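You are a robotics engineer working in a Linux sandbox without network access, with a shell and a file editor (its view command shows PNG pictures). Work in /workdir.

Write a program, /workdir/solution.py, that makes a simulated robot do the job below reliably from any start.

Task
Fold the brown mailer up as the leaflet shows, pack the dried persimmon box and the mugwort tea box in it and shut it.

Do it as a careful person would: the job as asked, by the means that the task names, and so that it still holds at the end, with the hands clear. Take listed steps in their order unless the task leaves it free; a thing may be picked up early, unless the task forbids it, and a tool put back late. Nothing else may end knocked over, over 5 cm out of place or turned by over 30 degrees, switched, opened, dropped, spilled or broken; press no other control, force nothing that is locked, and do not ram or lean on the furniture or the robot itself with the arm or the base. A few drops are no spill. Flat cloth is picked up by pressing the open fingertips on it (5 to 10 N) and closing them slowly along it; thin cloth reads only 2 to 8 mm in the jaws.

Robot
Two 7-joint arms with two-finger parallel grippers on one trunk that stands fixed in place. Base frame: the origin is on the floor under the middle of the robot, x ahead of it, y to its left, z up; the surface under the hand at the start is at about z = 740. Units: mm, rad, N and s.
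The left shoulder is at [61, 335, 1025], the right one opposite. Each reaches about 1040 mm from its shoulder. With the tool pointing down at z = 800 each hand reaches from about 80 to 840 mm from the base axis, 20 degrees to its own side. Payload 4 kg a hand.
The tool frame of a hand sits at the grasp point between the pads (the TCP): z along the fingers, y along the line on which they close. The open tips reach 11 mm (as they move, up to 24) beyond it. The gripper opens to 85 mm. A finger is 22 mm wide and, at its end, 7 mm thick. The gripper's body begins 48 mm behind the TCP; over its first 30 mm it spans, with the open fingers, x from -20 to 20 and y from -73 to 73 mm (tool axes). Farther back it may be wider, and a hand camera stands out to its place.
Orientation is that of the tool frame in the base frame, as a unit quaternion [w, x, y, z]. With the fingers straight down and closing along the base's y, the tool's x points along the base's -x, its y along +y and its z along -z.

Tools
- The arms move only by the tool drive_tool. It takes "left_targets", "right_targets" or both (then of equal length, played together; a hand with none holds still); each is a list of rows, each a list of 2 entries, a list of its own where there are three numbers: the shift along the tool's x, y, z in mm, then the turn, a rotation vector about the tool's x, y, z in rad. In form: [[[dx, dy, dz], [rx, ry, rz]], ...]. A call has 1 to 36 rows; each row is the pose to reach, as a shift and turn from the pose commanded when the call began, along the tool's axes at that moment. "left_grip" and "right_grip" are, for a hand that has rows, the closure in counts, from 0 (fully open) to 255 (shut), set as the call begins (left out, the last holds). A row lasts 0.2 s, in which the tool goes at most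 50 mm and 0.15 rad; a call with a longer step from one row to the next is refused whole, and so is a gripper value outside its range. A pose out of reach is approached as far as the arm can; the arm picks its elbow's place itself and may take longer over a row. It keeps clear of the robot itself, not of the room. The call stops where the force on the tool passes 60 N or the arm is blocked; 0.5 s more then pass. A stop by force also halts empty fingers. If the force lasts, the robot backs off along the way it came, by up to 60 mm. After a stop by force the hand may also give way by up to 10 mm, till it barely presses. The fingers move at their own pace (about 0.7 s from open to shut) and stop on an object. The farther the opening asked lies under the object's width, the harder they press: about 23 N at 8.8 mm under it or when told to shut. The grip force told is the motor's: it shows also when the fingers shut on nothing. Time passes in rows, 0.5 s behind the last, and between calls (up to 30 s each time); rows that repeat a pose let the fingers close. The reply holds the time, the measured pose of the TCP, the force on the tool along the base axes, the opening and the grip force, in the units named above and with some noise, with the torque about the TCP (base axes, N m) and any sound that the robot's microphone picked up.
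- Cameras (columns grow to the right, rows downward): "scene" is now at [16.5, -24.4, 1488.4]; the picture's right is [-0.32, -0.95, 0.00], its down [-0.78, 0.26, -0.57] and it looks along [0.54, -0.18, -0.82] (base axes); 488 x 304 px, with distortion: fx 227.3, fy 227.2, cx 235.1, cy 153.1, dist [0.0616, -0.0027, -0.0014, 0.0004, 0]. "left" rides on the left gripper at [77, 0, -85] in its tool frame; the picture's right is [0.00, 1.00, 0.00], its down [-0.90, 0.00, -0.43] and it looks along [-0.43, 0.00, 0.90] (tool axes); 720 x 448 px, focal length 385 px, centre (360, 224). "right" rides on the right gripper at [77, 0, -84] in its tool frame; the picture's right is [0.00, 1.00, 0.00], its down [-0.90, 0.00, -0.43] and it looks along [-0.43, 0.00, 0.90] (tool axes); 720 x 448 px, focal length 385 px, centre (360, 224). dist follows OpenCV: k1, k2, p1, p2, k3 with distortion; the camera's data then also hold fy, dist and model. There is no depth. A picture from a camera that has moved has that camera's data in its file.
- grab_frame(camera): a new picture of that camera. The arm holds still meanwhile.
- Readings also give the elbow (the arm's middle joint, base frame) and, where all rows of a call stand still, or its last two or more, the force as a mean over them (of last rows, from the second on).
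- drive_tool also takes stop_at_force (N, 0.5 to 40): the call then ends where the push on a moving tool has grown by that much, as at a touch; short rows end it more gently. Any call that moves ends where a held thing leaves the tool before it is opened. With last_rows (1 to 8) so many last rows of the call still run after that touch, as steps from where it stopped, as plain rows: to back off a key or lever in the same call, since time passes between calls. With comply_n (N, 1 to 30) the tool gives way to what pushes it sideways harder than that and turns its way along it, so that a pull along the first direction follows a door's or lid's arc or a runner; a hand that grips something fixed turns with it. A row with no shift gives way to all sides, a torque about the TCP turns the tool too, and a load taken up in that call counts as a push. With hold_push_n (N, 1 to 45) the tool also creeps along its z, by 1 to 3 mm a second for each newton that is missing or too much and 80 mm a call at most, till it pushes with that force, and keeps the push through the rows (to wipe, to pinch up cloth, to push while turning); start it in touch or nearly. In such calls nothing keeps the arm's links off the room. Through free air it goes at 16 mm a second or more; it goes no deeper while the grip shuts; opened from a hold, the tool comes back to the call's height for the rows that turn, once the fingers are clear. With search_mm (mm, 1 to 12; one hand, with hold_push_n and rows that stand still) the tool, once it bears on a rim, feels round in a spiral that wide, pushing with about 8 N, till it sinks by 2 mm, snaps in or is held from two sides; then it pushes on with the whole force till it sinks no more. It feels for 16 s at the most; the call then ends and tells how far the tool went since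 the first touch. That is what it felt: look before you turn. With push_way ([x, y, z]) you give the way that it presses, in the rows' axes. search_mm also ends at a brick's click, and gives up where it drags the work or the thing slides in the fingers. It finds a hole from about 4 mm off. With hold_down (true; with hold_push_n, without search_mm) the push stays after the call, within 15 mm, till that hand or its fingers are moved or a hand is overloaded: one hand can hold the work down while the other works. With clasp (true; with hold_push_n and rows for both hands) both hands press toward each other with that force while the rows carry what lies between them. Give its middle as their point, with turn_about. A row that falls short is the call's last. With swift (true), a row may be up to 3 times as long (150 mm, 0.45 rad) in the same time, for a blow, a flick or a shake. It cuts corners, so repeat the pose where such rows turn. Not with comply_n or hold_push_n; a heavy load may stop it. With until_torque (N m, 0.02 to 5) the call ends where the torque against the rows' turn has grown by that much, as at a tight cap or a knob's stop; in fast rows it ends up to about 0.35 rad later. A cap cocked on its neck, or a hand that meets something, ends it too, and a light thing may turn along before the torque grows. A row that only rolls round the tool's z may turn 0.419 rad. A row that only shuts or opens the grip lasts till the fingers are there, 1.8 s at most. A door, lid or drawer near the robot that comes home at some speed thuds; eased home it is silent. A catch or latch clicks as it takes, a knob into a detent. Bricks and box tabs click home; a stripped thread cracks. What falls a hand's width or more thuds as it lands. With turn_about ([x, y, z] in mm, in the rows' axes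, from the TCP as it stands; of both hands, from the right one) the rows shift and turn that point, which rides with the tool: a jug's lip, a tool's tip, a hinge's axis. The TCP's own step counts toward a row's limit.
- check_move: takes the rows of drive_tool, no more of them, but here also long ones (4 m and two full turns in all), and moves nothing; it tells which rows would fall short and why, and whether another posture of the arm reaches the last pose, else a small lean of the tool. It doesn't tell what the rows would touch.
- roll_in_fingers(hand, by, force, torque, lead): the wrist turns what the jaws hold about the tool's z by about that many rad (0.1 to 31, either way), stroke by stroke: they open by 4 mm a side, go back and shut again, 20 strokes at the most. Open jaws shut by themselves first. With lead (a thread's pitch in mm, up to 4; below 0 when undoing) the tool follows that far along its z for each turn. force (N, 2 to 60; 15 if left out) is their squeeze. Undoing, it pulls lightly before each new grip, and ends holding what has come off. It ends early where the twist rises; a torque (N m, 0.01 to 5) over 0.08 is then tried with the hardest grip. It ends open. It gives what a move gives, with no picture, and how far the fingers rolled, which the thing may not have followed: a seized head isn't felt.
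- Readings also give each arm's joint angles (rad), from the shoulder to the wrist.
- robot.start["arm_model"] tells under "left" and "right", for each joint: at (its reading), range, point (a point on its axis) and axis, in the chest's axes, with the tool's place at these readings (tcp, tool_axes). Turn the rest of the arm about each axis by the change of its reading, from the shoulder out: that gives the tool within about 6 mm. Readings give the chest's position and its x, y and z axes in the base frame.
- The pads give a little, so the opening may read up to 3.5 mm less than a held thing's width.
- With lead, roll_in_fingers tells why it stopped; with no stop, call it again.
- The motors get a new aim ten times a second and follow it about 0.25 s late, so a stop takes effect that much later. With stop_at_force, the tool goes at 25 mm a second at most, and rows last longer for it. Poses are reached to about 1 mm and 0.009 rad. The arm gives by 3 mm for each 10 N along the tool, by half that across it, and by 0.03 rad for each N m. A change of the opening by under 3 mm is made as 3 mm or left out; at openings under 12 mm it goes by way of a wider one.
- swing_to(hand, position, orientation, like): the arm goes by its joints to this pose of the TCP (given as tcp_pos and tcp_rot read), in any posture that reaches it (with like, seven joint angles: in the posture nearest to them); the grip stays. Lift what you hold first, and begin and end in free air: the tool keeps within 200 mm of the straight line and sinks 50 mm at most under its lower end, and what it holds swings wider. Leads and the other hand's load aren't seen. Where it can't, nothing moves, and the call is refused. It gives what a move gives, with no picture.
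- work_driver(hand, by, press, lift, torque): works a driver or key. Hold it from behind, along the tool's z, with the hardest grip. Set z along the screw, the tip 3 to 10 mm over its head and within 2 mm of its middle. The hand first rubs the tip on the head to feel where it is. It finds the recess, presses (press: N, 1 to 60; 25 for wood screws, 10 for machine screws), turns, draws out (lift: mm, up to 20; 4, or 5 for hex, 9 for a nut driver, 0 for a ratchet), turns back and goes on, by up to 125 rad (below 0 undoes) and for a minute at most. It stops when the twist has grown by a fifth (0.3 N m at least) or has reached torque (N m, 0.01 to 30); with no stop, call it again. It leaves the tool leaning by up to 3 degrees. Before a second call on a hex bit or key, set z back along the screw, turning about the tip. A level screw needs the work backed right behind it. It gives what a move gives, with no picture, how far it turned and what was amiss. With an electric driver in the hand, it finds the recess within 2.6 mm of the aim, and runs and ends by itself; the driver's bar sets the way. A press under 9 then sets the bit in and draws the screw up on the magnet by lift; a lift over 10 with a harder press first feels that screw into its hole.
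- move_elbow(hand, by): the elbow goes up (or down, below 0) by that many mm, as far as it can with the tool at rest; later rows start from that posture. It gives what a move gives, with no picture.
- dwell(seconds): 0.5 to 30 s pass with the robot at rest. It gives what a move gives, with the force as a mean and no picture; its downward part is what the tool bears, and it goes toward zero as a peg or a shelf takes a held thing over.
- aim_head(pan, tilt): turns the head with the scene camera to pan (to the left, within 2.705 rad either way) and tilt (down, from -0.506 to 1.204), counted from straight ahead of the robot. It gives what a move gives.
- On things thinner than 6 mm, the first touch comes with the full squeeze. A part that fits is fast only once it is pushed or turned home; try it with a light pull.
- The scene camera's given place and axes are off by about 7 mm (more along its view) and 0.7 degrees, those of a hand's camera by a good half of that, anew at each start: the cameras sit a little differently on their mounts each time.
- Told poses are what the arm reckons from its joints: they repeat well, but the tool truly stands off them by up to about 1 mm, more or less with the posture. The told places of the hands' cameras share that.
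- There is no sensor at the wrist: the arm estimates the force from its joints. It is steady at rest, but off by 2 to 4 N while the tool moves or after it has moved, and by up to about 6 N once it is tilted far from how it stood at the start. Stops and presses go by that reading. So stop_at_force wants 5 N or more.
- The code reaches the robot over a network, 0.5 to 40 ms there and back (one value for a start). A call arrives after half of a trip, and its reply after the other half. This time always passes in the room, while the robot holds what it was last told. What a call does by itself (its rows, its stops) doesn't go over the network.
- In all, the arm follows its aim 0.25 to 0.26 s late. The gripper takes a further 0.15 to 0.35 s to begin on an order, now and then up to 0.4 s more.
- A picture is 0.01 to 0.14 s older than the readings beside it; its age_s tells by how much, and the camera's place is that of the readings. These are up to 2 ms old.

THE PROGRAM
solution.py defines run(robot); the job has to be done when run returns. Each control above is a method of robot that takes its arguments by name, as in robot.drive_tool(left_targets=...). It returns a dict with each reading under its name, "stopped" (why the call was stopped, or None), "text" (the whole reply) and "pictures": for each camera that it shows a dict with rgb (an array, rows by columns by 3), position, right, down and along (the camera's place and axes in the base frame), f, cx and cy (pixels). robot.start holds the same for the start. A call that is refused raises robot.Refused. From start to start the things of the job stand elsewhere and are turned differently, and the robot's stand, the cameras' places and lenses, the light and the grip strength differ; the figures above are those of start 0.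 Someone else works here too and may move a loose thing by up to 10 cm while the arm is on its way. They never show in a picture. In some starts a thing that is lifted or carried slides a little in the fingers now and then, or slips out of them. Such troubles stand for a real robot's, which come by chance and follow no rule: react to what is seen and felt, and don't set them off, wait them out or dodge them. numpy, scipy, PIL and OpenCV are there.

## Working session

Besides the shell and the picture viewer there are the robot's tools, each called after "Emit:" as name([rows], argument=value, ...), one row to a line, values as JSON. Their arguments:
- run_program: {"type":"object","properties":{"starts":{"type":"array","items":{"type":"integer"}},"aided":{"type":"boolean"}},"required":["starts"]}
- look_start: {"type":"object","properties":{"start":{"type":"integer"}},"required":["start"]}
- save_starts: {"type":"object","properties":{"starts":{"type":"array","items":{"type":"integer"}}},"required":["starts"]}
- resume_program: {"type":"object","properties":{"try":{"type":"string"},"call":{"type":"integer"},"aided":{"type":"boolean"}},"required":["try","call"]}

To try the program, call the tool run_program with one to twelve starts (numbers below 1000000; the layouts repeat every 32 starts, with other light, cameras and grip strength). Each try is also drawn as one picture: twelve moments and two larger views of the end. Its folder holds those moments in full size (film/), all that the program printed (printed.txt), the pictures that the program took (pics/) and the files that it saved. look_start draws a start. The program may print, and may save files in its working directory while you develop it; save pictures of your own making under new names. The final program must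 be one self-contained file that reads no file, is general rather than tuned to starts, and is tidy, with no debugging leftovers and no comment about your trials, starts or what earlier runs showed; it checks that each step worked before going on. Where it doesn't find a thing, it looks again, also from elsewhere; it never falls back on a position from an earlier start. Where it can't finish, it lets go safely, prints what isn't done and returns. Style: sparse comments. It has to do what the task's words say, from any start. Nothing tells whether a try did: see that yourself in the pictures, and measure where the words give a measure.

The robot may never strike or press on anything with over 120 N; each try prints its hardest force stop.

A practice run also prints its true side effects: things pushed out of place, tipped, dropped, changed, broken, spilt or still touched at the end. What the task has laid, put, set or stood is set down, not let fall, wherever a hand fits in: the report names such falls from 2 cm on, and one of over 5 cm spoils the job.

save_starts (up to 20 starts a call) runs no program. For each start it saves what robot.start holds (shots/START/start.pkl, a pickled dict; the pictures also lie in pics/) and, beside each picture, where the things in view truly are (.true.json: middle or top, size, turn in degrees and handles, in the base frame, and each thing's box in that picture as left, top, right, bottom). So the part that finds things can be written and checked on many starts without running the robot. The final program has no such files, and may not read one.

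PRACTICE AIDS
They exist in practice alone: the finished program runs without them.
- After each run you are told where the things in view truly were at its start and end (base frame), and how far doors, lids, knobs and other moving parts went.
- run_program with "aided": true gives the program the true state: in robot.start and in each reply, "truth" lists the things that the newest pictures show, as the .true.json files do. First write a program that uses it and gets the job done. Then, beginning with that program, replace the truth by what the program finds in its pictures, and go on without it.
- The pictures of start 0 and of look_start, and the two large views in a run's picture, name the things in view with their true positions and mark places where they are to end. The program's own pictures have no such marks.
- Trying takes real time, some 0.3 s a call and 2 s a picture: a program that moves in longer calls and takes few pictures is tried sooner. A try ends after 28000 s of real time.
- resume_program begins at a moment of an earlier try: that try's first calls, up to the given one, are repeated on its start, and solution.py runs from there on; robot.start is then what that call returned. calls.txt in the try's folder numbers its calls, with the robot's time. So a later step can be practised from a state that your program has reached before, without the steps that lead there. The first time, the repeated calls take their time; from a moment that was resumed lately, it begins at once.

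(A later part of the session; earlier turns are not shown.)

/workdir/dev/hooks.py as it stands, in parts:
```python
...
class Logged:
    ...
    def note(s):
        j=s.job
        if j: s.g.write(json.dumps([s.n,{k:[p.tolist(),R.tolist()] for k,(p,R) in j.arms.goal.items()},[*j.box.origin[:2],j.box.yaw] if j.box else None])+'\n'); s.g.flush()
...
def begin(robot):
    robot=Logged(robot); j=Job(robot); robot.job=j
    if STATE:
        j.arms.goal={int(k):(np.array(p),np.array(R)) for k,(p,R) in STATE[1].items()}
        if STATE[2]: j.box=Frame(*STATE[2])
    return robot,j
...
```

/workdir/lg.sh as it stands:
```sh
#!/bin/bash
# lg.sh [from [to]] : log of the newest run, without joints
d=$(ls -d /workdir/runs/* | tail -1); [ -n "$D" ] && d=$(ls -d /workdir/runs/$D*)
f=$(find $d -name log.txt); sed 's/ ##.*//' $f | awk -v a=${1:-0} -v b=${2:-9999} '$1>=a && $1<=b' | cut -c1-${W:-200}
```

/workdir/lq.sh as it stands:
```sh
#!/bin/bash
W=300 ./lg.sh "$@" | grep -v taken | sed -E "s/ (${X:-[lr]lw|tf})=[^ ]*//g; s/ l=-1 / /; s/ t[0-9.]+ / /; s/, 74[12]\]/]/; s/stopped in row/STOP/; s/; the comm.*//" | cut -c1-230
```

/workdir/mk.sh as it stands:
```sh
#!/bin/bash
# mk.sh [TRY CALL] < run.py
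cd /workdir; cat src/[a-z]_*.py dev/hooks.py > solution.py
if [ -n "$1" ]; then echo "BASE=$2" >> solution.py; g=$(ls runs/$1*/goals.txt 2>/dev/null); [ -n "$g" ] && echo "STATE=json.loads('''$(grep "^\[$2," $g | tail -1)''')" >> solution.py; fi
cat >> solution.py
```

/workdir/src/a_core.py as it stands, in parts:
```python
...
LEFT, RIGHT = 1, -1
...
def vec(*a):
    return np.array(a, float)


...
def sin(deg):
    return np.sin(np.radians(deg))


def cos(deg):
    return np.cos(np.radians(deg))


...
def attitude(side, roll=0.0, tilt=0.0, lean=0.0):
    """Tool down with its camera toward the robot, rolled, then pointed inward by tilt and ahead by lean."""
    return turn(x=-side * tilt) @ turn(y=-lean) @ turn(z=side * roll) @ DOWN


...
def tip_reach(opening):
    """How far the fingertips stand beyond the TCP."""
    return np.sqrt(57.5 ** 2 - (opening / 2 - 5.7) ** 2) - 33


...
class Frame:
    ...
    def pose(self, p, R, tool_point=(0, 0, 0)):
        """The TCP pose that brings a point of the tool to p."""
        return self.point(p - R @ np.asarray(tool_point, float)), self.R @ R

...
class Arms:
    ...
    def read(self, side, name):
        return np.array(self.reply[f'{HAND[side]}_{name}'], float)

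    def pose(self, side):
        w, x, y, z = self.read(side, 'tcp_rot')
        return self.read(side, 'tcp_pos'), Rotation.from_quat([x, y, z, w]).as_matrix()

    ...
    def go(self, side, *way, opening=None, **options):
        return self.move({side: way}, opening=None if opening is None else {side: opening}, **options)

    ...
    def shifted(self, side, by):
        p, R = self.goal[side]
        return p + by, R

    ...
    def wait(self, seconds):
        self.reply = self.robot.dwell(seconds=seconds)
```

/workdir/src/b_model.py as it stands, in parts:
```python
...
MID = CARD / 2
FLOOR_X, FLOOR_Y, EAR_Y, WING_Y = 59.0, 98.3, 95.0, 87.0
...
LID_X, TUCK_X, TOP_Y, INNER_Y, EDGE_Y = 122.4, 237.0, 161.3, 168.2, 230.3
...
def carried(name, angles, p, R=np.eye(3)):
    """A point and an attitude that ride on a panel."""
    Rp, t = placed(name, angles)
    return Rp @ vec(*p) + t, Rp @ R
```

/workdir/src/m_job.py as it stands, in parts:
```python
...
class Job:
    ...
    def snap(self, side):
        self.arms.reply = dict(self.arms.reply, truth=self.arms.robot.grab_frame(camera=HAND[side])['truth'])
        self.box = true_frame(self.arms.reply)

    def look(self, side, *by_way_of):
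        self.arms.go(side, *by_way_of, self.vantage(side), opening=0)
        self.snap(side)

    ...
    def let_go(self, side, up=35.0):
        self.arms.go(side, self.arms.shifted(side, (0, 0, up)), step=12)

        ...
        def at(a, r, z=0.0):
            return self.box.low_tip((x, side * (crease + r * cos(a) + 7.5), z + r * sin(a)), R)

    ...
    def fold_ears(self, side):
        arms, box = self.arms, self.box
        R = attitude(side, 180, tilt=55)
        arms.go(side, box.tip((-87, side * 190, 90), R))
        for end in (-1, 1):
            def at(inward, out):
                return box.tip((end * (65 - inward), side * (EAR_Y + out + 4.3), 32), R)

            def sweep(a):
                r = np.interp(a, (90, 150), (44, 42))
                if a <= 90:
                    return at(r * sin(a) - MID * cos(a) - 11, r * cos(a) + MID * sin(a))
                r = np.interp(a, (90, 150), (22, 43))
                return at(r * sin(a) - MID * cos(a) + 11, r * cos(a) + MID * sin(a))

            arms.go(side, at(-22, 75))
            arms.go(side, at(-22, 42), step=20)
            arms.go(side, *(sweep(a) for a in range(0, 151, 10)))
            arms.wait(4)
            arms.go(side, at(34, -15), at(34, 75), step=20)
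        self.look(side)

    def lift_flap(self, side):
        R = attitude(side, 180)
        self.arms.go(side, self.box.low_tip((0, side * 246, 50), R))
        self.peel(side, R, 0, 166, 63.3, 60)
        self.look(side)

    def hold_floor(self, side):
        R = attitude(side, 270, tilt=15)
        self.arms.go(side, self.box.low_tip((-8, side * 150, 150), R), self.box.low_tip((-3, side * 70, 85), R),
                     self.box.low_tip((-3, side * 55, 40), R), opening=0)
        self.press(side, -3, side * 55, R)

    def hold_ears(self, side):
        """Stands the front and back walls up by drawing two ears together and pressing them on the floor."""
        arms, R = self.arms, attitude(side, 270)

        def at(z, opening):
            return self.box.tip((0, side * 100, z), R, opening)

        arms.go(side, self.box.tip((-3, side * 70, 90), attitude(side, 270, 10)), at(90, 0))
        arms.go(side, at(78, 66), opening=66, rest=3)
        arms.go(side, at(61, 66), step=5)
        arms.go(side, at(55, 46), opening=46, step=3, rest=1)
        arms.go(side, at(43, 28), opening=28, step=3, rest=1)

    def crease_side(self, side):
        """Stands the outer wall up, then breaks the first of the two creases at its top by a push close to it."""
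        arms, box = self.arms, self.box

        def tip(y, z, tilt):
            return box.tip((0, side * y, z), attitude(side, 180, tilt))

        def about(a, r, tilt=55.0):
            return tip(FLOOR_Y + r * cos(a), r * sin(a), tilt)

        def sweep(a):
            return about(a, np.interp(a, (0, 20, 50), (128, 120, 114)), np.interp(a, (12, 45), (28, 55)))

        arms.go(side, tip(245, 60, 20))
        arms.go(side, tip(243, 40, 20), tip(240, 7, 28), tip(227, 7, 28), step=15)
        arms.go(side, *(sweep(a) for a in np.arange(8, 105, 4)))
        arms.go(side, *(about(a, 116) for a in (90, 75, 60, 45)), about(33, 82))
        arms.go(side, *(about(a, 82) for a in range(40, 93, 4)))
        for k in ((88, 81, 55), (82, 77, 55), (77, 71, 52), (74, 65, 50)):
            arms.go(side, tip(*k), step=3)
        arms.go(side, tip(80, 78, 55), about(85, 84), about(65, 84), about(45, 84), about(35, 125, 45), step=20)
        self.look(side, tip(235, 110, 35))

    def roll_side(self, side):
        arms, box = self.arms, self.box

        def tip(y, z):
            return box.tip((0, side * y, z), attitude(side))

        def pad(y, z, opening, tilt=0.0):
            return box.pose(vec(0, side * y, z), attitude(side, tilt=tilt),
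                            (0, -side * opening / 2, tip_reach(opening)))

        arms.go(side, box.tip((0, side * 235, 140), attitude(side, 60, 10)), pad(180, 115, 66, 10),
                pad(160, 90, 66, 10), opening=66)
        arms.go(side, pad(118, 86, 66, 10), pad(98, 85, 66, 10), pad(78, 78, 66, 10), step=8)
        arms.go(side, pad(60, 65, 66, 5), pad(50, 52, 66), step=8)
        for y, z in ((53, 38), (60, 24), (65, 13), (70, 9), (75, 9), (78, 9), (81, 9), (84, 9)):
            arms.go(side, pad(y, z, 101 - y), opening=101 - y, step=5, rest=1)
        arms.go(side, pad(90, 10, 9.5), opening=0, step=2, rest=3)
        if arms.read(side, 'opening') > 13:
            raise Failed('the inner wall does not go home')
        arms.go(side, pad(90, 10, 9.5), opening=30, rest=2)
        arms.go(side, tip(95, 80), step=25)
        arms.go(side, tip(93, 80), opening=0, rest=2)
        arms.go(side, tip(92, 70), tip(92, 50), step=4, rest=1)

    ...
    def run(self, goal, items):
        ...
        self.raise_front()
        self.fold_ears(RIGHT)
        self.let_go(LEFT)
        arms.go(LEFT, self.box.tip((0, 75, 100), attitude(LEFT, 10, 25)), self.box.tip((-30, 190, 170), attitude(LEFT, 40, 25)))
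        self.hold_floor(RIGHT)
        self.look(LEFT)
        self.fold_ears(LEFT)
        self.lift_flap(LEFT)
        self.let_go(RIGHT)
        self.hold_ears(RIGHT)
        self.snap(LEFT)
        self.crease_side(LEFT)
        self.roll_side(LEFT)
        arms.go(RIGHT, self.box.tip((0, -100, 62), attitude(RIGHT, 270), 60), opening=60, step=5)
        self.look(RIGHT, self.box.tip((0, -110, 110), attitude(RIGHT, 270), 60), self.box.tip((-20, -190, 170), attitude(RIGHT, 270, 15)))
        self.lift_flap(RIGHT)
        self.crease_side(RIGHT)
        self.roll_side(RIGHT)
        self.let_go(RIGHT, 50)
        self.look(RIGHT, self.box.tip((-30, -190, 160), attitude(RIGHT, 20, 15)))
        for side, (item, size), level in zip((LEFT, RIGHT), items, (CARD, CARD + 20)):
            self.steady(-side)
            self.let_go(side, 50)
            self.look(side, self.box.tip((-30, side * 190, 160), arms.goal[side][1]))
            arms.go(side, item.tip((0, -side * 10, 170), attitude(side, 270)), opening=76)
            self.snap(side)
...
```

Emit:
resume_program(try="041_start25", call=127, aided=true)

```text
start 25: the program ran to its end; ended at 256 s after 9 calls; force stops 0; side effects: parcel right front ear is still touched; parcel right back ear is still touched; parcel left inner is still touched; picture: runs/042_start25/film.png
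truly, at the start (base frame, mm): brown mailer middle [602.0, 36.0, 741.0], turned -115.0 degrees; dried persimmon box middle [680.0, 395.0, 750.0], turned -90.0 degrees; brown mailer inside top [605.0, 34.0, 743.0], turned -115.0 degrees; mugwort tea box middle [677.0, -261.0, 749.0], turned -94.0 degrees; brown mailer right inner wall middle [517.0, -144.0, 741.0], turned to 0.0 degrees (shut 90.0, open 0.0); brown mailer right wall top middle [532.0, -113.0, 741.0], turned to 0.0 degrees (shut 90.0, open 0.0); brown mailer right outer wall middle [546.0, -82.0, 741.0], turned to -0.0 degrees (shut 90.0, open 0.0); brown mailer right back ear middle [631.0, -112.0, 741.0], turned to 0.0 degrees (shut 90.0, open 0.0); brown mailer right front ear middle [469.0, -36.0, 741.0], turned to -0.0 degrees (shut 90.0, open 0.0); brown mailer left front ear middle [573.0, 184.0, 741.0], turned to -0.0 degrees (shut 90.0, open 0.0); brown mailer right lid wing middle [718.0, -141.0, 741.0], turned to 0.0 degrees (shut 90.0, open 0.0); brown mailer front wall middle [520.0, 74.0, 741.0], turned to 0.0 degrees (shut 90.0, open 0.0); brown mailer back wall middle [684.0, -3.0, 741.0], turned to -0.0 degrees (shut 90.0, open 0.0); brown mailer left wall top middle [672.0, 185.0, 741.0], turned to 0.0 degrees (shut 90.0, open 0.0); brown mailer left outer wall middle [657.0, 153.0, 741.0], turned to -0.0 degrees (shut 90.0, open 0.0); brown mailer left inner wall middle [687.0, 216.0, 741.0], turned to 0.0 degrees (shut 90.0, open 0.0)
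truly, at the end (base frame, mm): brown mailer middle [513.0, 34.0, 743.0], turned -88.0 degrees; dried persimmon box middle [680.0, 395.0, 750.0], turned -90.0 degrees; brown mailer inside top [517.0, 34.0, 745.0], turned -88.0 degrees; mugwort tea box middle [677.0, -261.0, 749.0], turned -94.0 degrees; brown mailer left outer wall middle [508.0, 132.0, 776.0], turned to 89.5 degrees (shut 90.0, open 0.0); brown mailer left inner wall middle [509.0, 119.0, 781.0], turned to 109.9 degrees (shut 90.0, open 0.0); brown mailer left back ear middle [540.0, 129.0, 774.0], turned to 89.5 degrees (shut 90.0, open 0.0); brown mailer left front ear middle [476.0, 127.0, 774.0], turned to 89.5 degrees (shut 90.0, open 0.0); brown mailer left wall top middle [508.0, 128.0, 809.0], turned to 58.5 degrees (shut 90.0, open 0.0); brown mailer right back ear middle [549.0, -61.0, 771.0], turned to 88.3 degrees (shut 90.0, open 0.0); brown mailer right front ear middle [485.0, -64.0, 771.0], turned to 87.1 degrees (shut 90.0, open 0.0); brown mailer right outer wall middle [518.0, -96.0, 742.0], turned to 1.5 degrees (shut 90.0, open 0.0); brown mailer right lid wing middle [582.0, -76.0, 862.0], turned to 1.2 degrees (shut 90.0, open 0.0); brown mailer right wall top middle [520.0, -131.0, 742.0], turned to -0.0 degrees (shut 90.0, open 0.0); brown mailer back wall middle [571.0, 36.0, 775.0], turned to 91.4 degrees (shut 90.0, open 0.0); brown mailer front wall middle [454.0, 31.0, 774.0], turned to 91.4 degrees (shut 90.0, open 0.0)
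truly, parts that move: brown mailer right inner wall turns from 90 (shut) to 0 (open) degrees: 0 at the start, 0 to 0.2 on the way, 0.2 at the end; brown mailer right wall top turns from 90 (shut) to 0 (open) degrees: 0 at the start, -0.1 to 0 on the way, -0 at the end; brown mailer right outer wall turns from 90 (shut) to 0 (open) degrees: -0 at the start, -0 to 1.7 on the way, 1.5 at the end; brown mailer right back ear turns from 90 (shut) to 0 (open) degrees: 0 at the start, -4.8 to 144.1 on the way, 88.3 at the end; brown mailer right front ear turns from 90 (shut) to 0 (open) degrees: -0 at the start, -0 to 143.9 on the way, 87.1 at the end; brown mailer left front ear turns from 90 (shut) to 0 (open) degrees: -0 at the start, -0 to 144.2 on the way, 89.5 at the end; brown mailer right lid wing turns from 90 (shut) to 0 (open) degrees: 0 at the start, -10.7 to 73 on the way, 1.2 at the end; brown mailer front wall turns from 90 (shut) to 0 (open) degrees: 0 at the start, 0 to 132.8 on the way, 91.4 at the end
```

```bash
cd /workdir; X='l|tf|[lr]lw|[lr][bf]e' ./lq.sh
```

```text
128 run:654 L[-0.3 92.7 14.0] F[0 -2 -2] o17/0 fw=91 liw=108 low=90 lwt=65 M[513, 34] 2 0 
129 run:655 L[-0.2 95.0 13.6] F[0 1 0] o9/5 fw=91 liw=115 low=90 lwt=65 M[513, 34] 2 0 
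130 run:657 L[-0.1 94.8 12.2] F[0 2 2] o9/5 fw=91 liw=115 low=90 lwt=65 M[513, 34] 2 0 
131 run:657 L[0.1 94.9 11.9] F[-2 2 8] o9/5 fw=91 liw=115 low=90 lwt=65 M[514, 34] 2 0 
132 run:657 L[0.7 94.7 9.7] F[-2 3 9] o9/5 bw=91 liw=115 low=90 lwt=65 M[514, 34] 2 0 
133 run:657 L[0.9 95.0 6.5] F[-1 3 10] o9/6 bw=91 fw=91 liw=115 low=90 lwt=65 M[514, 34] 2 0 
134 run:657 L[1.2 94.7 3.8] F[-1 3 10] o9/6 bw=91 fw=91 liw=115 low=90 lwt=65 M[514, 34] 2 0 
135 run:658 L[-0.6 94.4 9.3] F[0 -1 -2] o10/6 bw=91 fw=91 liw=115 low=90 lwt=65 row=2 M[513, 33, 744] 2 2 
136 run:659 L[-0.5 93.9 11.2] F[1 -2 -1] o30/1 bw=91 fw=91 liw=110 low=90 lwt=58 row=2 M[513, 34, 743] 2 1 
```

```bash
cd /workdir && ./mk.sh 041_start25 127 <<'EOF'
def run(robot):
    robot,j=begin(robot); arms=j.arms; box=j.box; side=LEFT
    def pad(y, z, opening, tilt=0.0):
        return box.pose(vec(0, side * y, z), attitude(side, tilt=tilt), (0, -side * opening / 2, tip_reach(opening)))
    try:
        for o in (7,5.5,4):
            arms.go(side, pad(84, 14, 17), step=3)
            arms.go(side, pad(89.5, 14, 9.5), opening=o, step=2, rest=3)
            for z in (9,5,1,-3):
                arms.go(side, pad(89.5, z, 9.5), step=2, rest=2)
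            arms.go(side, pad(89, 8, 9.5), opening=17, step=4, rest=2)
        arms.go(side, pad(89, 10, 9.5), opening=30, rest=2)
    except Failed as e: print(e)
    robot.note()
EOF
```

```text
(no output)
```

Emit:
resume_program(try="041_start25", call=127, aided=true)

```text
start 25: the program ran to its end; ended at 273 s after 22 calls; force stops 0; side effects: parcel right front ear is still touched; parcel right back ear is still touched; parcel left inner is still touched; picture: runs/043_start25/film.png
truly, at the start (base frame, mm): brown mailer middle [602.0, 36.0, 741.0], turned -115.0 degrees; dried persimmon box middle [680.0, 395.0, 750.0], turned -90.0 degrees; brown mailer inside top [605.0, 34.0, 743.0], turned -115.0 degrees; mugwort tea box middle [677.0, -261.0, 749.0], turned -94.0 degrees; brown mailer right inner wall middle [517.0, -144.0, 741.0], turned to 0.0 degrees (shut 90.0, open 0.0); brown mailer right wall top middle [532.0, -113.0, 741.0], turned to 0.0 degrees (shut 90.0, open 0.0); brown mailer right outer wall middle [546.0, -82.0, 741.0], turned to -0.0 degrees (shut 90.0, open 0.0); brown mailer right back ear middle [631.0, -112.0, 741.0], turned to 0.0 degrees (shut 90.0, open 0.0); brown mailer right front ear middle [469.0, -36.0, 741.0], turned to -0.0 degrees (shut 90.0, open 0.0); brown mailer left front ear middle [573.0, 184.0, 741.0], turned to -0.0 degrees (shut 90.0, open 0.0); brown mailer right lid wing middle [718.0, -141.0, 741.0], turned to 0.0 degrees (shut 90.0, open 0.0); brown mailer front wall middle [520.0, 74.0, 741.0], turned to 0.0 degrees (shut 90.0, open 0.0); brown mailer back wall middle [684.0, -3.0, 741.0], turned to -0.0 degrees (shut 90.0, open 0.0); brown mailer left wall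 top middle [672.0, 185.0, 741.0], turned to 0.0 degrees (shut 90.0, open 0.0); brown mailer left outer wall middle [657.0, 153.0, 741.0], turned to -0.0 degrees (shut 90.0, open 0.0); brown mailer left inner wall middle [687.0, 216.0, 741.0], turned to 0.0 degrees (shut 90.0, open 0.0)
truly, at the end (base frame, mm): brown mailer middle [514.0, 34.0, 743.0], turned -88.0 degrees; dried persimmon box middle [680.0, 395.0, 750.0], turned -90.0 degrees; brown mailer inside top [518.0, 34.0, 744.0], turned -88.0 degrees; mugwort tea box middle [677.0, -261.0, 749.0], turned -94.0 degrees; brown mailer left outer wall middle [512.0, 132.0, 775.0], turned to 89.4 degrees (shut 90.0, open 0.0); brown mailer left inner wall middle [512.0, 120.0, 780.0], turned to 111.3 degrees (shut 90.0, open 0.0); brown mailer left front ear middle [480.0, 128.0, 773.0], turned to 89.5 degrees (shut 90.0, open 0.0); brown mailer left wall top middle [512.0, 129.0, 809.0], turned to 55.5 degrees (shut 90.0, open 0.0); brown mailer right back ear middle [549.0, -61.0, 771.0], turned to 87.5 degrees (shut 90.0, open 0.0); brown mailer right front ear middle [485.0, -64.0, 771.0], turned to 86.0 degrees (shut 90.0, open 0.0); brown mailer right outer wall middle [518.0, -96.0, 742.0], turned to 1.2 degrees (shut 90.0, open 0.0); brown mailer right lid wing middle [582.0, -76.0, 862.0], turned to 1.3 degrees (shut 90.0, open 0.0); brown mailer right wall top middle [519.0, -131.0, 742.0], turned to -0.0 degrees (shut 90.0, open 0.0); brown mailer front wall middle [456.0, 32.0, 774.0], turned to 91.4 degrees (shut 90.0, open 0.0); brown mailer back wall middle [573.0, 35.0, 774.0], turned to 91.4 degrees (shut 90.0, open 0.0); brown mailer right inner wall middle [520.0, -165.0, 743.0], turned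 to 0.1 degrees (shut 90.0, open 0.0)
truly, parts that move: brown mailer right inner wall turns from 90 (shut) to 0 (open) degrees: 0 at the start, 0 to 0.2 on the way, 0.1 at the end; brown mailer right wall top turns from 90 (shut) to 0 (open) degrees: 0 at the start, 0 to 0 on the way, -0 at the end; brown mailer right outer wall turns from 90 (shut) to 0 (open) degrees: -0 at the start, -0 to 1.6 on the way, 1.2 at the end; brown mailer right back ear turns from 90 (shut) to 0 (open) degrees: 0 at the start, 0 to 88 on the way, 87.5 at the end; brown mailer right front ear turns from 90 (shut) to 0 (open) degrees: -0 at the start, -0 to 86.5 on the way, 86 at the end; brown mailer left front ear turns from 90 (shut) to 0 (open) degrees: -0 at the start, -0 to 89.9 on the way, 89.5 at the end; brown mailer right lid wing turns from 90 (shut) to 0 (open) degrees: 0 at the start, 0 to 1.3 on the way, 1.3 at the end; brown mailer front wall turns from 90 (shut) to 0 (open) degrees: 0 at the start, 0 to 91.4 on the way, 91.4 at the end
```

```bash
cd /workdir; X='l|tf|[lr]lw|[lr][bf]e' ./lq.sh
```

```text
128 run:655 L[-0.3 92.7 14.1] F[0 -2 -2] o17/0 bw=91 fw=91 liw=108 low=90 lwt=65 M[513, 34] 2 0 
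129 run:656 L[-0.3 95.3 14.1] F[0 0 0] o9/25 bw=91 fw=91 liw=115 low=90 lwt=65 M[513, 34] 2 1 
130 run:658 L[-0.0 95.3 12.1] F[-2 3 7] o9/24 bw=91 fw=91 liw=114 low=90 lwt=66 M[513, 34] 2 0 
131 run:658 L[-0.0 95.2 12.0] F[-3 4 15] o9/24 bw=91 fw=91 liw=114 low=90 lwt=66 M[514, 34] 2 0 
132 run:658 L[0.1 95.2 12.0] F[-5 6 22] o9/24 bw=91 fw=91 liw=114 low=90 lwt=66 M[514, 34] 2 0 
133 run:658 L[0.1 95.1 12.0] F[-7 7 30] o9/24 bw=91 fw=91 liw=114 low=90 lwt=66 M[514, 34] 2 0 
134 run:659 L[-0.2 93.7 8.3] F[1 -1 -2] o17/0 bw=91 fw=91 liw=113 low=90 lwt=62 row=1 M[514, 34, 743] 2 1 
135 run:655 L[0.1 92.7 14.1] F[-1 -1 -1] o17/1 bw=91 fw=91 liw=113 low=90 lwt=60 row=1 M[514, 34, 743] 2 1 
136 run:656 L[-0.1 95.2 13.4] F[2 1 0] o9/28 bw=91 fw=91 liw=119 low=90 lwt=61 row=1 M[514, 34, 743] 2 1 
137 run:658 L[0.0 94.7 10.1] F[-1 2 2] o9/27 bw=91 fw=91 liw=118 low=90 lwt=62 M[514, 34] 2 0 
138 run:658 L[0.0 94.7 10.1] F[-3 3 9] o9/28 bw=91 fw=91 liw=118 low=90 lwt=62 M[514, 34] 2 0 
139 run:658 L[0.0 94.8 10.1] F[-5 4 17] o9/27 bw=91 fw=91 liw=118 low=90 lwt=62 M[514, 34] 2 0 
140 run:658 L[0.2 94.7 10.1] F[-7 6 25] o9/28 bw=91 fw=91 liw=118 low=90 lwt=62 M[514, 34] 2 0 
141 run:659 L[-0.1 94.0 8.5] F[0 -2 -1] o17/1 bw=91 fw=91 liw=116 low=90 lwt=59 row=1 M[514, 34, 744] 2 1 
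142 run:655 L[-0.3 92.3 14.2] F[0 -1 -1] o17/1 bw=91 fw=91 liw=115 low=90 lwt=58 row=2 M[514, 34, 744] 2 1 
143 run:656 L[-0.9 94.9 13.0] F[1 -2 0] o9/29 bw=91 fw=91 liw=120 low=90 lwt=60 row=1 M[514, 34, 743] 2 1 
144 run:658 L[-0.4 94.9 9.4] F[0 2 2] o9/30 bw=91 fw=91 liw=119 low=90 lwt=60 M[514, 34] 2 0 
145 run:658 L[-0.4 94.8 9.4] F[-1 3 9] o9/29 bw=91 fw=91 liw=119 low=90 lwt=61 M[514, 34] 2 0 
146 run:658 L[-0.4 94.8 9.4] F[-2 3 16] o9/29 bw=91 fw=91 liw=119 low=90 lwt=61 M[514, 34] 2 0 
147 run:658 L[-0.2 94.7 9.4] F[-5 4 25] o9/29 bw=91 fw=91 liw=119 low=90 lwt=61 M[514, 34] 2 0 
148 run:659 L[-0.4 93.4 7.6] F[0 -2 -2] o17/1 bw=91 fw=91 liw=116 low=90 lwt=58 row=1 M[514, 34, 743] 2 1 
149 run:660 L[-0.5 93.0 10.9] F[0 -1 -1] o30/1 bw=91 fw=91 liw=111 low=89 lwt=56 row=1 M[514, 34, 743] 2 1 
```

```bash
cd /workdir && python3 - <<'EOF'
import re
s=open('src/m_job.py').read()
a=s.index('    def crease_side'); b=s.index('    def roll_side')
new='''    def raise_side(self, side):
        """Slips the fingertips under the lifted flap and sweeps the outer wall up."""
        arms, box = self.arms, self.box

        def tip(y, z, tilt):
            return box.tip((0, side * y, z), attitude(side, 180, tilt))

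        def sweep(a):
            r = np.interp(a, (0, 20, 50), (128, 120, 114))
            return tip(FLOOR_Y + r * cos(a), r * sin(a), np.interp(a, (12, 45), (28, 55)))

        arms.go(side, tip(245, 60, 20))
        arms.go(side, tip(243, 40, 20), tip(240, 7, 28), tip(227, 7, 28), step=15)
        arms.go(side, *(sweep(a) for a in np.arange(8, 97, 4)))
        arms.go(side, *(sweep(a) for a in (85, 70, 55, 40)), tip(235, 70, 55))

    def crease_side(self, side):
        """Breaks the first of the two creases at the wall's top: a push close to it, then a flat press on it."""
        arms, box = self.arms, self.box

        def corner(outer, top, inner, tilt, sink=0.0):
            angles = {('outer', side): outer, ('top', side): top, ('inner', side): inner}
            p, _ = carried(('inner', side), angles, (0, side * (INNER_Y + 16), 0))
            return box.pose(p - vec(0, 0, sink), attitude(side, 90, tilt), (11, 0, tip_reach(0)))

        arms.go(side, box.tip((0, side * 235, 65), attitude(side, 90, 55)), corner(22, 5, 20, 62))
        arms.go(side, *(corner(a, 5, 20, np.interp(a, (45, 90), (62, 45))) for a in range(26, 91, 4)))
        for k in ((93, 15, 28, 30), (93, 35, 32, 12), (93, 60, 25, 2, 2), (93, 85, 5, -3, 6), (93, 90, 0, -8, 15)):
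            arms.go(side, corner(*k), step=3)
        arms.wait(4)
        arms.go(side, corner(90, 60, 20, 0), corner(80, 40, 20, 20), corner(60, 40, 20, 35), corner(35, 30, 20, 50),
                box.tip((0, side * 235, 110), attitude(side, 110, 40)), step=20)
        self.look(side)

'''
s=s[:a]+new+s[b:]
s=s.replace("arms.go(side, at(43, 28), opening=28, step=3, rest=1)","arms.go(side, at(37, 28), opening=28, step=3, rest=1)")
s=s.replace("        self.crease_side(LEFT)\n","        self.raise_side(LEFT)\n        self.crease_side(LEFT)\n").replace("        self.crease_side(RIGHT)\n","        self.raise_side(RIGHT)\n        self.crease_side(RIGHT)\n")
open('src/m_job.py','w').write(s)
EOF
./mk.sh 041_start25 104 <<'EOF'
def run(robot):
    robot,j=begin(robot); arms=j.arms; box=j.box; side=LEFT
    try:
        arms.go(RIGHT, arms.shifted(RIGHT,(0,0,-6)),step=3)
        j.raise_side(LEFT); j.crease_side(LEFT); j.roll_side(LEFT)
    except Failed as e: print(e)
    robot.note()
EOF
```

```text
(no output)
```

Emit:
resume_program(try="041_start25", call=104, aided=true)

```text
start 25: the program ran to its end; ended at 218 s after 6 calls; force stops 1, the hardest at 60 N; side effects: parcel right front ear is still touched; parcel right back ear is still touched; picture: runs/044_start25/film.png
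truly, at the start (base frame, mm): brown mailer middle [602.0, 36.0, 741.0], turned -115.0 degrees; dried persimmon box middle [680.0, 395.0, 750.0], turned -90.0 degrees; brown mailer inside top [605.0, 34.0, 743.0], turned -115.0 degrees; mugwort tea box middle [677.0, -261.0, 749.0], turned -94.0 degrees; brown mailer right inner wall middle [517.0, -144.0, 741.0], turned to 0.0 degrees (shut 90.0, open 0.0); brown mailer right wall top middle [532.0, -113.0, 741.0], turned to 0.0 degrees (shut 90.0, open 0.0); brown mailer right outer wall middle [546.0, -82.0, 741.0], turned to -0.0 degrees (shut 90.0, open 0.0); brown mailer right back ear middle [631.0, -112.0, 741.0], turned to 0.0 degrees (shut 90.0, open 0.0); brown mailer right front ear middle [469.0, -36.0, 741.0], turned to -0.0 degrees (shut 90.0, open 0.0); brown mailer left front ear middle [573.0, 184.0, 741.0], turned to -0.0 degrees (shut 90.0, open 0.0); brown mailer right lid wing middle [718.0, -141.0, 741.0], turned to 0.0 degrees (shut 90.0, open 0.0); brown mailer front wall middle [520.0, 74.0, 741.0], turned to 0.0 degrees (shut 90.0, open 0.0); brown mailer back wall middle [684.0, -3.0, 741.0], turned to -0.0 degrees (shut 90.0, open 0.0); brown mailer left wall top middle [672.0, 185.0, 741.0], turned to 0.0 degrees (shut 90.0, open 0.0); brown mailer left outer wall middle [657.0, 153.0, 741.0], turned to -0.0 degrees (shut 90.0, open 0.0); brown mailer left inner wall middle [687.0, 216.0, 741.0], turned to 0.0 degrees (shut 90.0, open 0.0)
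truly, at the end (base frame, mm): brown mailer middle [513.0, 31.0, 741.0], turned -88.0 degrees; dried persimmon box middle [680.0, 395.0, 750.0], turned -90.0 degrees; brown mailer inside top [517.0, 31.0, 743.0], turned -88.0 degrees; mugwort tea box middle [677.0, -261.0, 749.0], turned -94.0 degrees; brown mailer right back ear middle [550.0, -63.0, 772.0], turned to 89.0 degrees (shut 90.0, open 0.0); brown mailer right front ear middle [484.0, -67.0, 772.0], turned to 86.6 degrees (shut 90.0, open 0.0); brown mailer left inner wall middle [507.0, 222.0, 764.0], turned to 36.5 degrees (shut 90.0, open 0.0); brown mailer right outer wall middle [518.0, -99.0, 742.0], turned to 0.0 degrees (shut 90.0, open 0.0); brown mailer right lid wing middle [586.0, -77.0, 862.0], turned to 1.2 degrees (shut 90.0, open 0.0); brown mailer left wall top middle [508.0, 196.0, 743.0], turned to 4.3 degrees (shut 90.0, open 0.0); brown mailer right wall top middle [519.0, -134.0, 742.0], turned to -0.0 degrees (shut 90.0, open 0.0); brown mailer back wall middle [573.0, 33.0, 773.0], turned to 89.6 degrees (shut 90.0, open 0.0); brown mailer front wall middle [454.0, 29.0, 773.0], turned to 89.6 degrees (shut 90.0, open 0.0); brown mailer left outer wall middle [509.0, 161.0, 742.0], turned to 0.8 degrees (shut 90.0, open 0.0); brown mailer lid middle [582.0, 33.0, 861.0], turned to -9.3 degrees (shut 90.0, open 0.0); brown mailer right inner wall middle [521.0, -168.0, 742.0], turned to 0.2 degrees (shut 90.0, open 0.0)
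truly, parts that move: brown mailer right inner wall turns from 90 (shut) to 0 (open) degrees: 0 at the start, 0 to 0.2 on the way, 0.2 at the end; brown mailer right wall top turns from 90 (shut) to 0 (open) degrees: 0 at the start, -0.1 to 0 on the way, -0 at the end; brown mailer right outer wall turns from 90 (shut) to 0 (open) degrees: -0 at the start, -0 to 1.7 on the way, 0 at the end; brown mailer right back ear turns from 90 (shut) to 0 (open) degrees: 0 at the start, -4.8 to 144.1 on the way, 89 at the end; brown mailer right front ear turns from 90 (shut) to 0 (open) degrees: -0 at the start, -0 to 143.9 on the way, 86.6 at the end; brown mailer left front ear turns from 90 (shut) to 0 (open) degrees: -0 at the start, -0 to 144.2 on the way, 83 at the end; brown mailer right lid wing turns from 90 (shut) to 0 (open) degrees: 0 at the start, -10.7 to 73 on the way, 1.2 at the end; brown mailer front wall turns from 90 (shut) to 0 (open) degrees: 0 at the start, 0 to 132.8 on the way, 89.6 at the end
a move was stopped (stopped in row 14 (left hand): the force on the tool passed its limit at 60 N (the readings are from after the stop); the commanded pose is now the measured one)
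```

```bash
cd /workdir; X='l|tf|[lr]lw|r[bf]e|[fb]w' ./lq.sh
```

```text
105 run:665 R[3.1 -98.7 46.7] F[0 0 15] o29/1 lbe=83 M[513, 37] 2 0 
106 raise_side:423 L[-0.1 245.8 59.7] F[0 -2 -2] o0/32 liw=16 lwt=1 M[513, 37] 2 0 
107 raise_side:424 L[-0.1 231.2 7.5] F[0 5 0] o0/32 liw=16 lwt=1 M[513, 36] 2 0 
108 raise_side:425 L[-1.2 86.1 113.9] F[0 1 -4] o0/33 lbe=84 lfe=83 low=2 row=2 M[513, 36, 743] 2 1 
109 raise_side:426 L[0.4 234.0 70.8] F[-2 0 -4] o0/32 liw=37 low=2 lwt=3 row=1 M[513, 36, 743] 2 1 
110 crease_side:437 L[0.1 205.0 47.1] F[-2 -1 -2] o0/32 liw=36 lwt=4 M[513, 31] 2 0 stops so far: 1, the hardest at 60 N / STOP 14 (left hand): the force on the tool passed its limit at 60 N (the readings are from after the stop)
```

```bash
cd /workdir && D=041_start25 X='l|tf|[lr]lw' ./lq.sh 56 98 | cut -c1-170
```

```text
56 look:257 R[-30.6 -204.3 194.7] F[-1 2 -1] o0/32 bw=73 fw=78 lbe=-1 rbe=-1 M[514, 36] 1 0 
58 fold_ears:368 R[-87.1 -189.8 89.7] F[0 2 -2] o0/32 bw=73 fw=78 lbe=-1 M[514, 36] 1 0 
59 fold_ears:380 R[-86.9 -174.7 32.5] F[-1 2 0] o0/32 bw=73 fw=78 lbe=-1 M[514, 36] 1 0 
60 fold_ears:381 R[-87.1 -142.0 31.9] F[-1 2 1] o0/32 bw=73 fw=78 lbe=-1 M[514, 36] 1 0 
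61 fold_ears:382 R[-31.3 -63.2 32.8] F[-1 1 0] o0/32 bw=73 fw=73 lbe=-1 rbe=-1 rfe=144 M[514, 36] 1 0 
62 fold_ears:383 L[14.2 56.4 3.2] F[-2 0 21] o0/32 R[-31.1 -63.7 32.6] F[-1 1 0] o0/32 bw=73 fw=73 lbe=-1 rbe=-1 rfe=143 M[514, 36] 1 0 
63 fold_ears:384 R[-31.1 -174.7 32.7] F[0 2 -2] o0/32 bw=73 fw=71 lbe=-1 rbe=-1 rfe=82 M[514, 36] 1 0 
64 fold_ears:380 R[87.5 -174.6 32.7] F[-1 2 -2] o0/32 bw=73 fw=71 lbe=-1 rbe=-1 M[514, 36] 1 0 
65 fold_ears:381 R[87.6 -142.3 32.7] F[-1 2 -1] o0/32 bw=73 fw=71 lbe=-1 rbe=-1 M[514, 36] 1 0 
66 fold_ears:382 R[31.6 -63.2 32.8] F[1 1 -1] o0/32 bw=72 fw=71 lbe=-1 rbe=144 rfe=82 M[514, 36] 1 0 
67 fold_ears:383 L[14.3 56.4 3.2] F[-2 0 21] o0/32 R[31.6 -63.5 32.7] F[1 1 0] o0/32 bw=71 fw=71 lbe=-1 rbe=144 rfe=82 M[514, 36] 1 0 
68 fold_ears:384 R[30.7 -174.7 32.0] F[-1 2 -2] o0/32 bw=68 fw=71 lbe=-1 rbe=83 rfe=82 M[514, 36] 1 0 
69 look:257 R[-29.9 -206.7 195.5] F[1 1 -1] o0/32 bw=68 fw=71 lbe=-1 rbe=83 rfe=82 M[514, 36] 1 0 
71 let_go:277 L[10.9 59.1 26.7] F[0 -1 -3] o0/32 bw=68 fw=71 lbe=-1 rbe=83 rfe=82 M[512, 36] 1 0 
72 run:552 L[-30.8 189.9 170.1] F[2 0 -1] o0/32 lbe=-1 rbe=83 rfe=82 M[512, 36] 1 0 
73 hold_floor:395 R[-2.8 -54.8 43.2] F[0 2 0] o0/33 bw=68 fw=71 rbe=83 rfe=82 M[512, 36] 1 0 
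74 press:273 R[-2.8 -54.8 12.4] F[-1 1 -2] o0/32 bw=68 fw=71 rbe=83 rfe=82 M[512, 36] 1 0 
75 press:274 R[-2.7 -55.3 4.6] F[-8 -3 25] o0/30 bw=68 fw=71 rbe=83 rfe=82 M[512, 36] 1 0 
76 look:257 L[-30.1 205.3 194.9] F[0 0 -2] o0/32 bw=68 fw=71 lbe=-1 rbe=83 rfe=82 M[513, 36] 1 0 
78 fold_ears:368 L[-88.2 190.0 89.8] F[-1 -1 -2] o0/33 bw=68 fw=71 rbe=83 rfe=82 M[513, 37] 1 0 
79 fold_ears:380 L[-87.3 174.2 32.2] F[-2 -1 -2] o0/32 bw=68 fw=71 rbe=83 rfe=82 M[513, 37] 1 0 
80 fold_ears:381 L[-87.7 141.2 32.6] F[-1 0 -4] o0/32 bw=68 fw=71 rbe=83 rfe=82 M[513, 37] 1 0 
81 fold_ears:382 L[-31.1 62.9 31.9] F[-1 0 -3] o0/32 bw=68 fw=73 lbe=-1 lfe=144 rbe=83 rfe=82 M[513, 37] 1 0 
82 fold_ears:383 L[-30.4 62.9 32.5] F[-1 0 -3] o0/32 R[-0.8 -55.4 4.7] F[-7 -2 24] o0/30 bw=68 fw=73 lbe=-1 lfe=143 rbe=83 rfe=82 M[513, 37] 2 0 
83 fold_ears:384 L[-30.1 174.4 32.1] F[0 -2 -4] o0/32 bw=68 fw=71 lbe=-1 lfe=82 rbe=83 rfe=82 M[513, 37] 2 0 
84 fold_ears:380 L[87.4 173.8 31.8] F[-2 0 -3] o0/32 bw=68 fw=71 lbe=-1 rbe=83 rfe=82 M[513, 37] 2 0 
85 fold_ears:381 L[87.3 141.0 32.2] F[-2 0 -2] o0/32 bw=68 fw=71 rbe=83 rfe=82 M[513, 37] 2 0 
86 fold_ears:382 L[31.1 62.9 32.0] F[-3 0 -4] o0/33 bw=71 fw=71 lbe=144 lfe=82 rbe=83 rfe=82 M[513, 37] 2 0 
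87 fold_ears:383 L[31.3 63.0 32.0] F[-3 0 -4] o0/32 R[-0.4 -55.3 4.7] F[-6 -2 24] o0/29 bw=71 fw=71 lbe=144 lfe=82 rbe=83 rfe=82 M[513, 37] 2 0 
88 fold_ears:384 L[31.0 174.0 32.5] F[0 0 -5] o0/32 bw=69 fw=71 lbe=83 lfe=82 rbe=83 rfe=82 M[513, 37] 2 0 
89 look:257 L[-29.6 205.8 195.3] F[1 0 -2] o0/32 bw=69 fw=71 lbe=83 lfe=82 rbe=83 rfe=82 M[513, 37] 2 0 
91 lift_flap:389 L[-1.2 245.6 50.4] F[1 0 0] o0/32 bw=69 fw=71 rbe=83 rfe=82 M[513, 37] 2 0 
92 peel:305 L[-0.5 245.7 9.0] F[0 0 0] o0/32 bw=69 fw=71 rbe=83 rfe=82 M[513, 37] 2 0 
93 peel:306 L[-0.5 234.4 -0.6] F[-2 7 2] o0/32 bw=69 fw=71 lbe=83 lfe=82 rbe=83 rfe=82 M[514, 37] 2 0 
94 peel:307 L[-0.7 206.1 51.9] F[-1 7 5] o0/32 bw=69 fw=71 lbe=83 lfe=82 liw=42 lwt=14 rbe=83 rfe=82 M[514, 37] 2 0 
95 peel:308 L[-1.1 209.3 64.2] F[0 -1 -1] o0/32 bw=69 fw=71 lbe=83 lfe=82 liw=16 lwt=1 rbe=83 rfe=82 M[514, 37] 2 0 
96 look:257 L[-30.2 205.5 195.8] F[1 0 -2] o0/32 bw=69 fw=71 lbe=83 lfe=82 rbe=83 rfe=82 M[514, 37] 2 0 
98 let_go:277 R[-2.5 -56.8 26.1] F[-2 2 -1] o0/32 bw=69 fw=71 lbe=83 lfe=82 rbe=83 rfe=82 M[513, 37] 2 0 
```

```bash
cd /workdir && python3 - <<'EOF'
s=open('src/m_job.py').read()
s=s.replace("arms.go(side, at(37, 28), opening=28, step=3, rest=1)","arms.go(side, at(42, 28), opening=28, step=3, rest=1)")
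s=s.replace("""                r = np.interp(a, (90, 150), (44, 42))
                if a <= 90:
                    return at(r * sin(a) - MID * cos(a) - 11, r * cos(a) + MID * sin(a))
                r = np.interp(a, (90, 150), (22, 43))
                return at(r * sin(a) - MID * cos(a) + 11, r * cos(a) + MID * sin(a))
""","""                r, corner = (44, -11) if a <= 90 else (np.interp(a, (90, 150), (22, 43)), 11)
                return at(r * sin(a) - MID * cos(a) + corner, r * cos(a) + MID * sin(a))
""")
s=s.replace("for a in range(0, 151, 10)))\n            arms.wait(4)","for a in (*range(0, 161, 10), 167)))\n            arms.wait(4)")
s=s.replace("""        self.let_go(RIGHT)
        self.hold_ears(RIGHT)
        self.snap(LEFT)
        self.raise_side(LEFT)
""","""        self.raise_side(LEFT)
        self.let_go(RIGHT)
        self.hold_ears(RIGHT)
        self.look(LEFT)
""")
s=s.replace("for a in np.arange(8, 97, 4)","for a in np.arange(8, 105, 4)")
open('src/m_job.py','w').write(s)
EOF
./mk.sh 041_start25 57 <<'EOF'
def run(robot):
    robot,self=begin(robot); arms=self.arms
    try:
        self.fold_ears(RIGHT)
        self.let_go(LEFT)
        arms.go(LEFT, self.box.tip((0, 75, 100), attitude(LEFT, 10, 25)), self.box.tip((-30, 190, 170), attitude(LEFT, 40, 25)))
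        self.hold_floor(RIGHT)
        self.look(LEFT)
        self.fold_ears(LEFT)
        self.lift_flap(LEFT)
        self.raise_side(LEFT)
        self.let_go(RIGHT)
        self.hold_ears(RIGHT)
        self.look(LEFT)
        self.crease_side(LEFT)
        self.roll_side(LEFT)
    except Failed as e: print(e)
    robot.note()
EOF
```

```text
(no output)
```

Emit:
resume_program(try="041_start25", call=57, aided=true)

```text
start 25: the program ran to its end; ended at 269 s after 79 calls; force stops 0; side effects: parcel right front ear is still touched; parcel right back ear is still touched; parcel left inner is still touched; picture: runs/045_start25/film.png
truly, at the start (base frame, mm): brown mailer middle [602.0, 36.0, 741.0], turned -115.0 degrees; dried persimmon box middle [680.0, 395.0, 750.0], turned -90.0 degrees; brown mailer inside top [605.0, 34.0, 743.0], turned -115.0 degrees; mugwort tea box middle [677.0, -261.0, 749.0], turned -94.0 degrees; brown mailer right inner wall middle [517.0, -144.0, 741.0], turned to 0.0 degrees (shut 90.0, open 0.0); brown mailer right wall top middle [532.0, -113.0, 741.0], turned to 0.0 degrees (shut 90.0, open 0.0); brown mailer right outer wall middle [546.0, -82.0, 741.0], turned to -0.0 degrees (shut 90.0, open 0.0); brown mailer right back ear middle [631.0, -112.0, 741.0], turned to 0.0 degrees (shut 90.0, open 0.0); brown mailer right front ear middle [469.0, -36.0, 741.0], turned to -0.0 degrees (shut 90.0, open 0.0); brown mailer left front ear middle [573.0, 184.0, 741.0], turned to -0.0 degrees (shut 90.0, open 0.0); brown mailer right lid wing middle [718.0, -141.0, 741.0], turned to 0.0 degrees (shut 90.0, open 0.0); brown mailer front wall middle [520.0, 74.0, 741.0], turned to 0.0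 degrees (shut 90.0, open 0.0); brown mailer back wall middle [684.0, -3.0, 741.0], turned to -0.0 degrees (shut 90.0, open 0.0); brown mailer left wall top middle [672.0, 185.0, 741.0], turned to 0.0 degrees (shut 90.0, open 0.0); brown mailer left outer wall middle [657.0, 153.0, 741.0], turned to -0.0 degrees (shut 90.0, open 0.0); brown mailer left inner wall middle [687.0, 216.0, 741.0], turned to 0.0 degrees (shut 90.0, open 0.0)
truly, at the end (base frame, mm): brown mailer middle [516.0, 42.0, 741.0], turned -89.0 degrees; dried persimmon box middle [680.0, 395.0, 750.0], turned -90.0 degrees; brown mailer inside top [520.0, 42.0, 743.0], turned -89.0 degrees; mugwort tea box middle [677.0, -261.0, 749.0], turned -94.0 degrees; brown mailer left inner wall middle [514.0, 154.0, 801.0], turned to 69.4 degrees (shut 90.0, open 0.0); brown mailer right back ear middle [550.0, -55.0, 772.0], turned to 85.7 degrees (shut 90.0, open 0.0); brown mailer right front ear middle [485.0, -56.0, 772.0], turned to 86.2 degrees (shut 90.0, open 0.0); brown mailer left wall top middle [513.0, 184.0, 790.0], turned to 49.7 degrees (shut 90.0, open 0.0); brown mailer right outer wall middle [518.0, -88.0, 742.0], turned to 0.8 degrees (shut 90.0, open 0.0); brown mailer left lid wing middle [582.0, 153.0, 862.0], turned to 0.1 degrees (shut 90.0, open 0.0); brown mailer left outer wall middle [514.0, 162.0, 764.0], turned to 44.9 degrees (shut 90.0, open 0.0); brown mailer right lid wing middle [586.0, -68.0, 862.0], turned to 1.2 degrees (shut 90.0, open 0.0); brown mailer right wall top middle [519.0, -123.0, 742.0], turned to -0.0 degrees (shut 90.0, open 0.0); brown mailer lid middle [584.0, 43.0, 861.0], turned to -9.4 degrees (shut 90.0, open 0.0); brown mailer right inner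 wall middle [520.0, -158.0, 743.0], turned to 0.1 degrees (shut 90.0, open 0.0); brown mailer front wall middle [457.0, 40.0, 773.0], turned to 90.4 degrees (shut 90.0, open 0.0)
truly, parts that move: brown mailer right inner wall turns from 90 (shut) to 0 (open) degrees: 0 at the start, 0 to 0.2 on the way, 0.1 at the end; brown mailer right wall top turns from 90 (shut) to 0 (open) degrees: 0 at the start, -0.1 to 0 on the way, -0 at the end; brown mailer right outer wall turns from 90 (shut) to 0 (open) degrees: -0 at the start, -0 to 0.8 on the way, 0.8 at the end; brown mailer right back ear turns from 90 (shut) to 0 (open) degrees: 0 at the start, -4.8 to 155.1 on the way, 85.7 at the end; brown mailer right front ear turns from 90 (shut) to 0 (open) degrees: -0 at the start, -0 to 156.7 on the way, 86.2 at the end; brown mailer left front ear turns from 90 (shut) to 0 (open) degrees: -0 at the start, -0 to 155.8 on the way, 89.3 at the end; brown mailer right lid wing turns from 90 (shut) to 0 (open) degrees: 0 at the start, -10.7 to 73 on the way, 1.2 at the end; brown mailer front wall turns from 90 (shut) to 0 (open) degrees: 0 at the start, 0 to 132.8 on the way, 90.4 at the end
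a move was stopped (stopped in row 3 (left hand): the held thing left the tool; the commanded pose is now the measured one)
```

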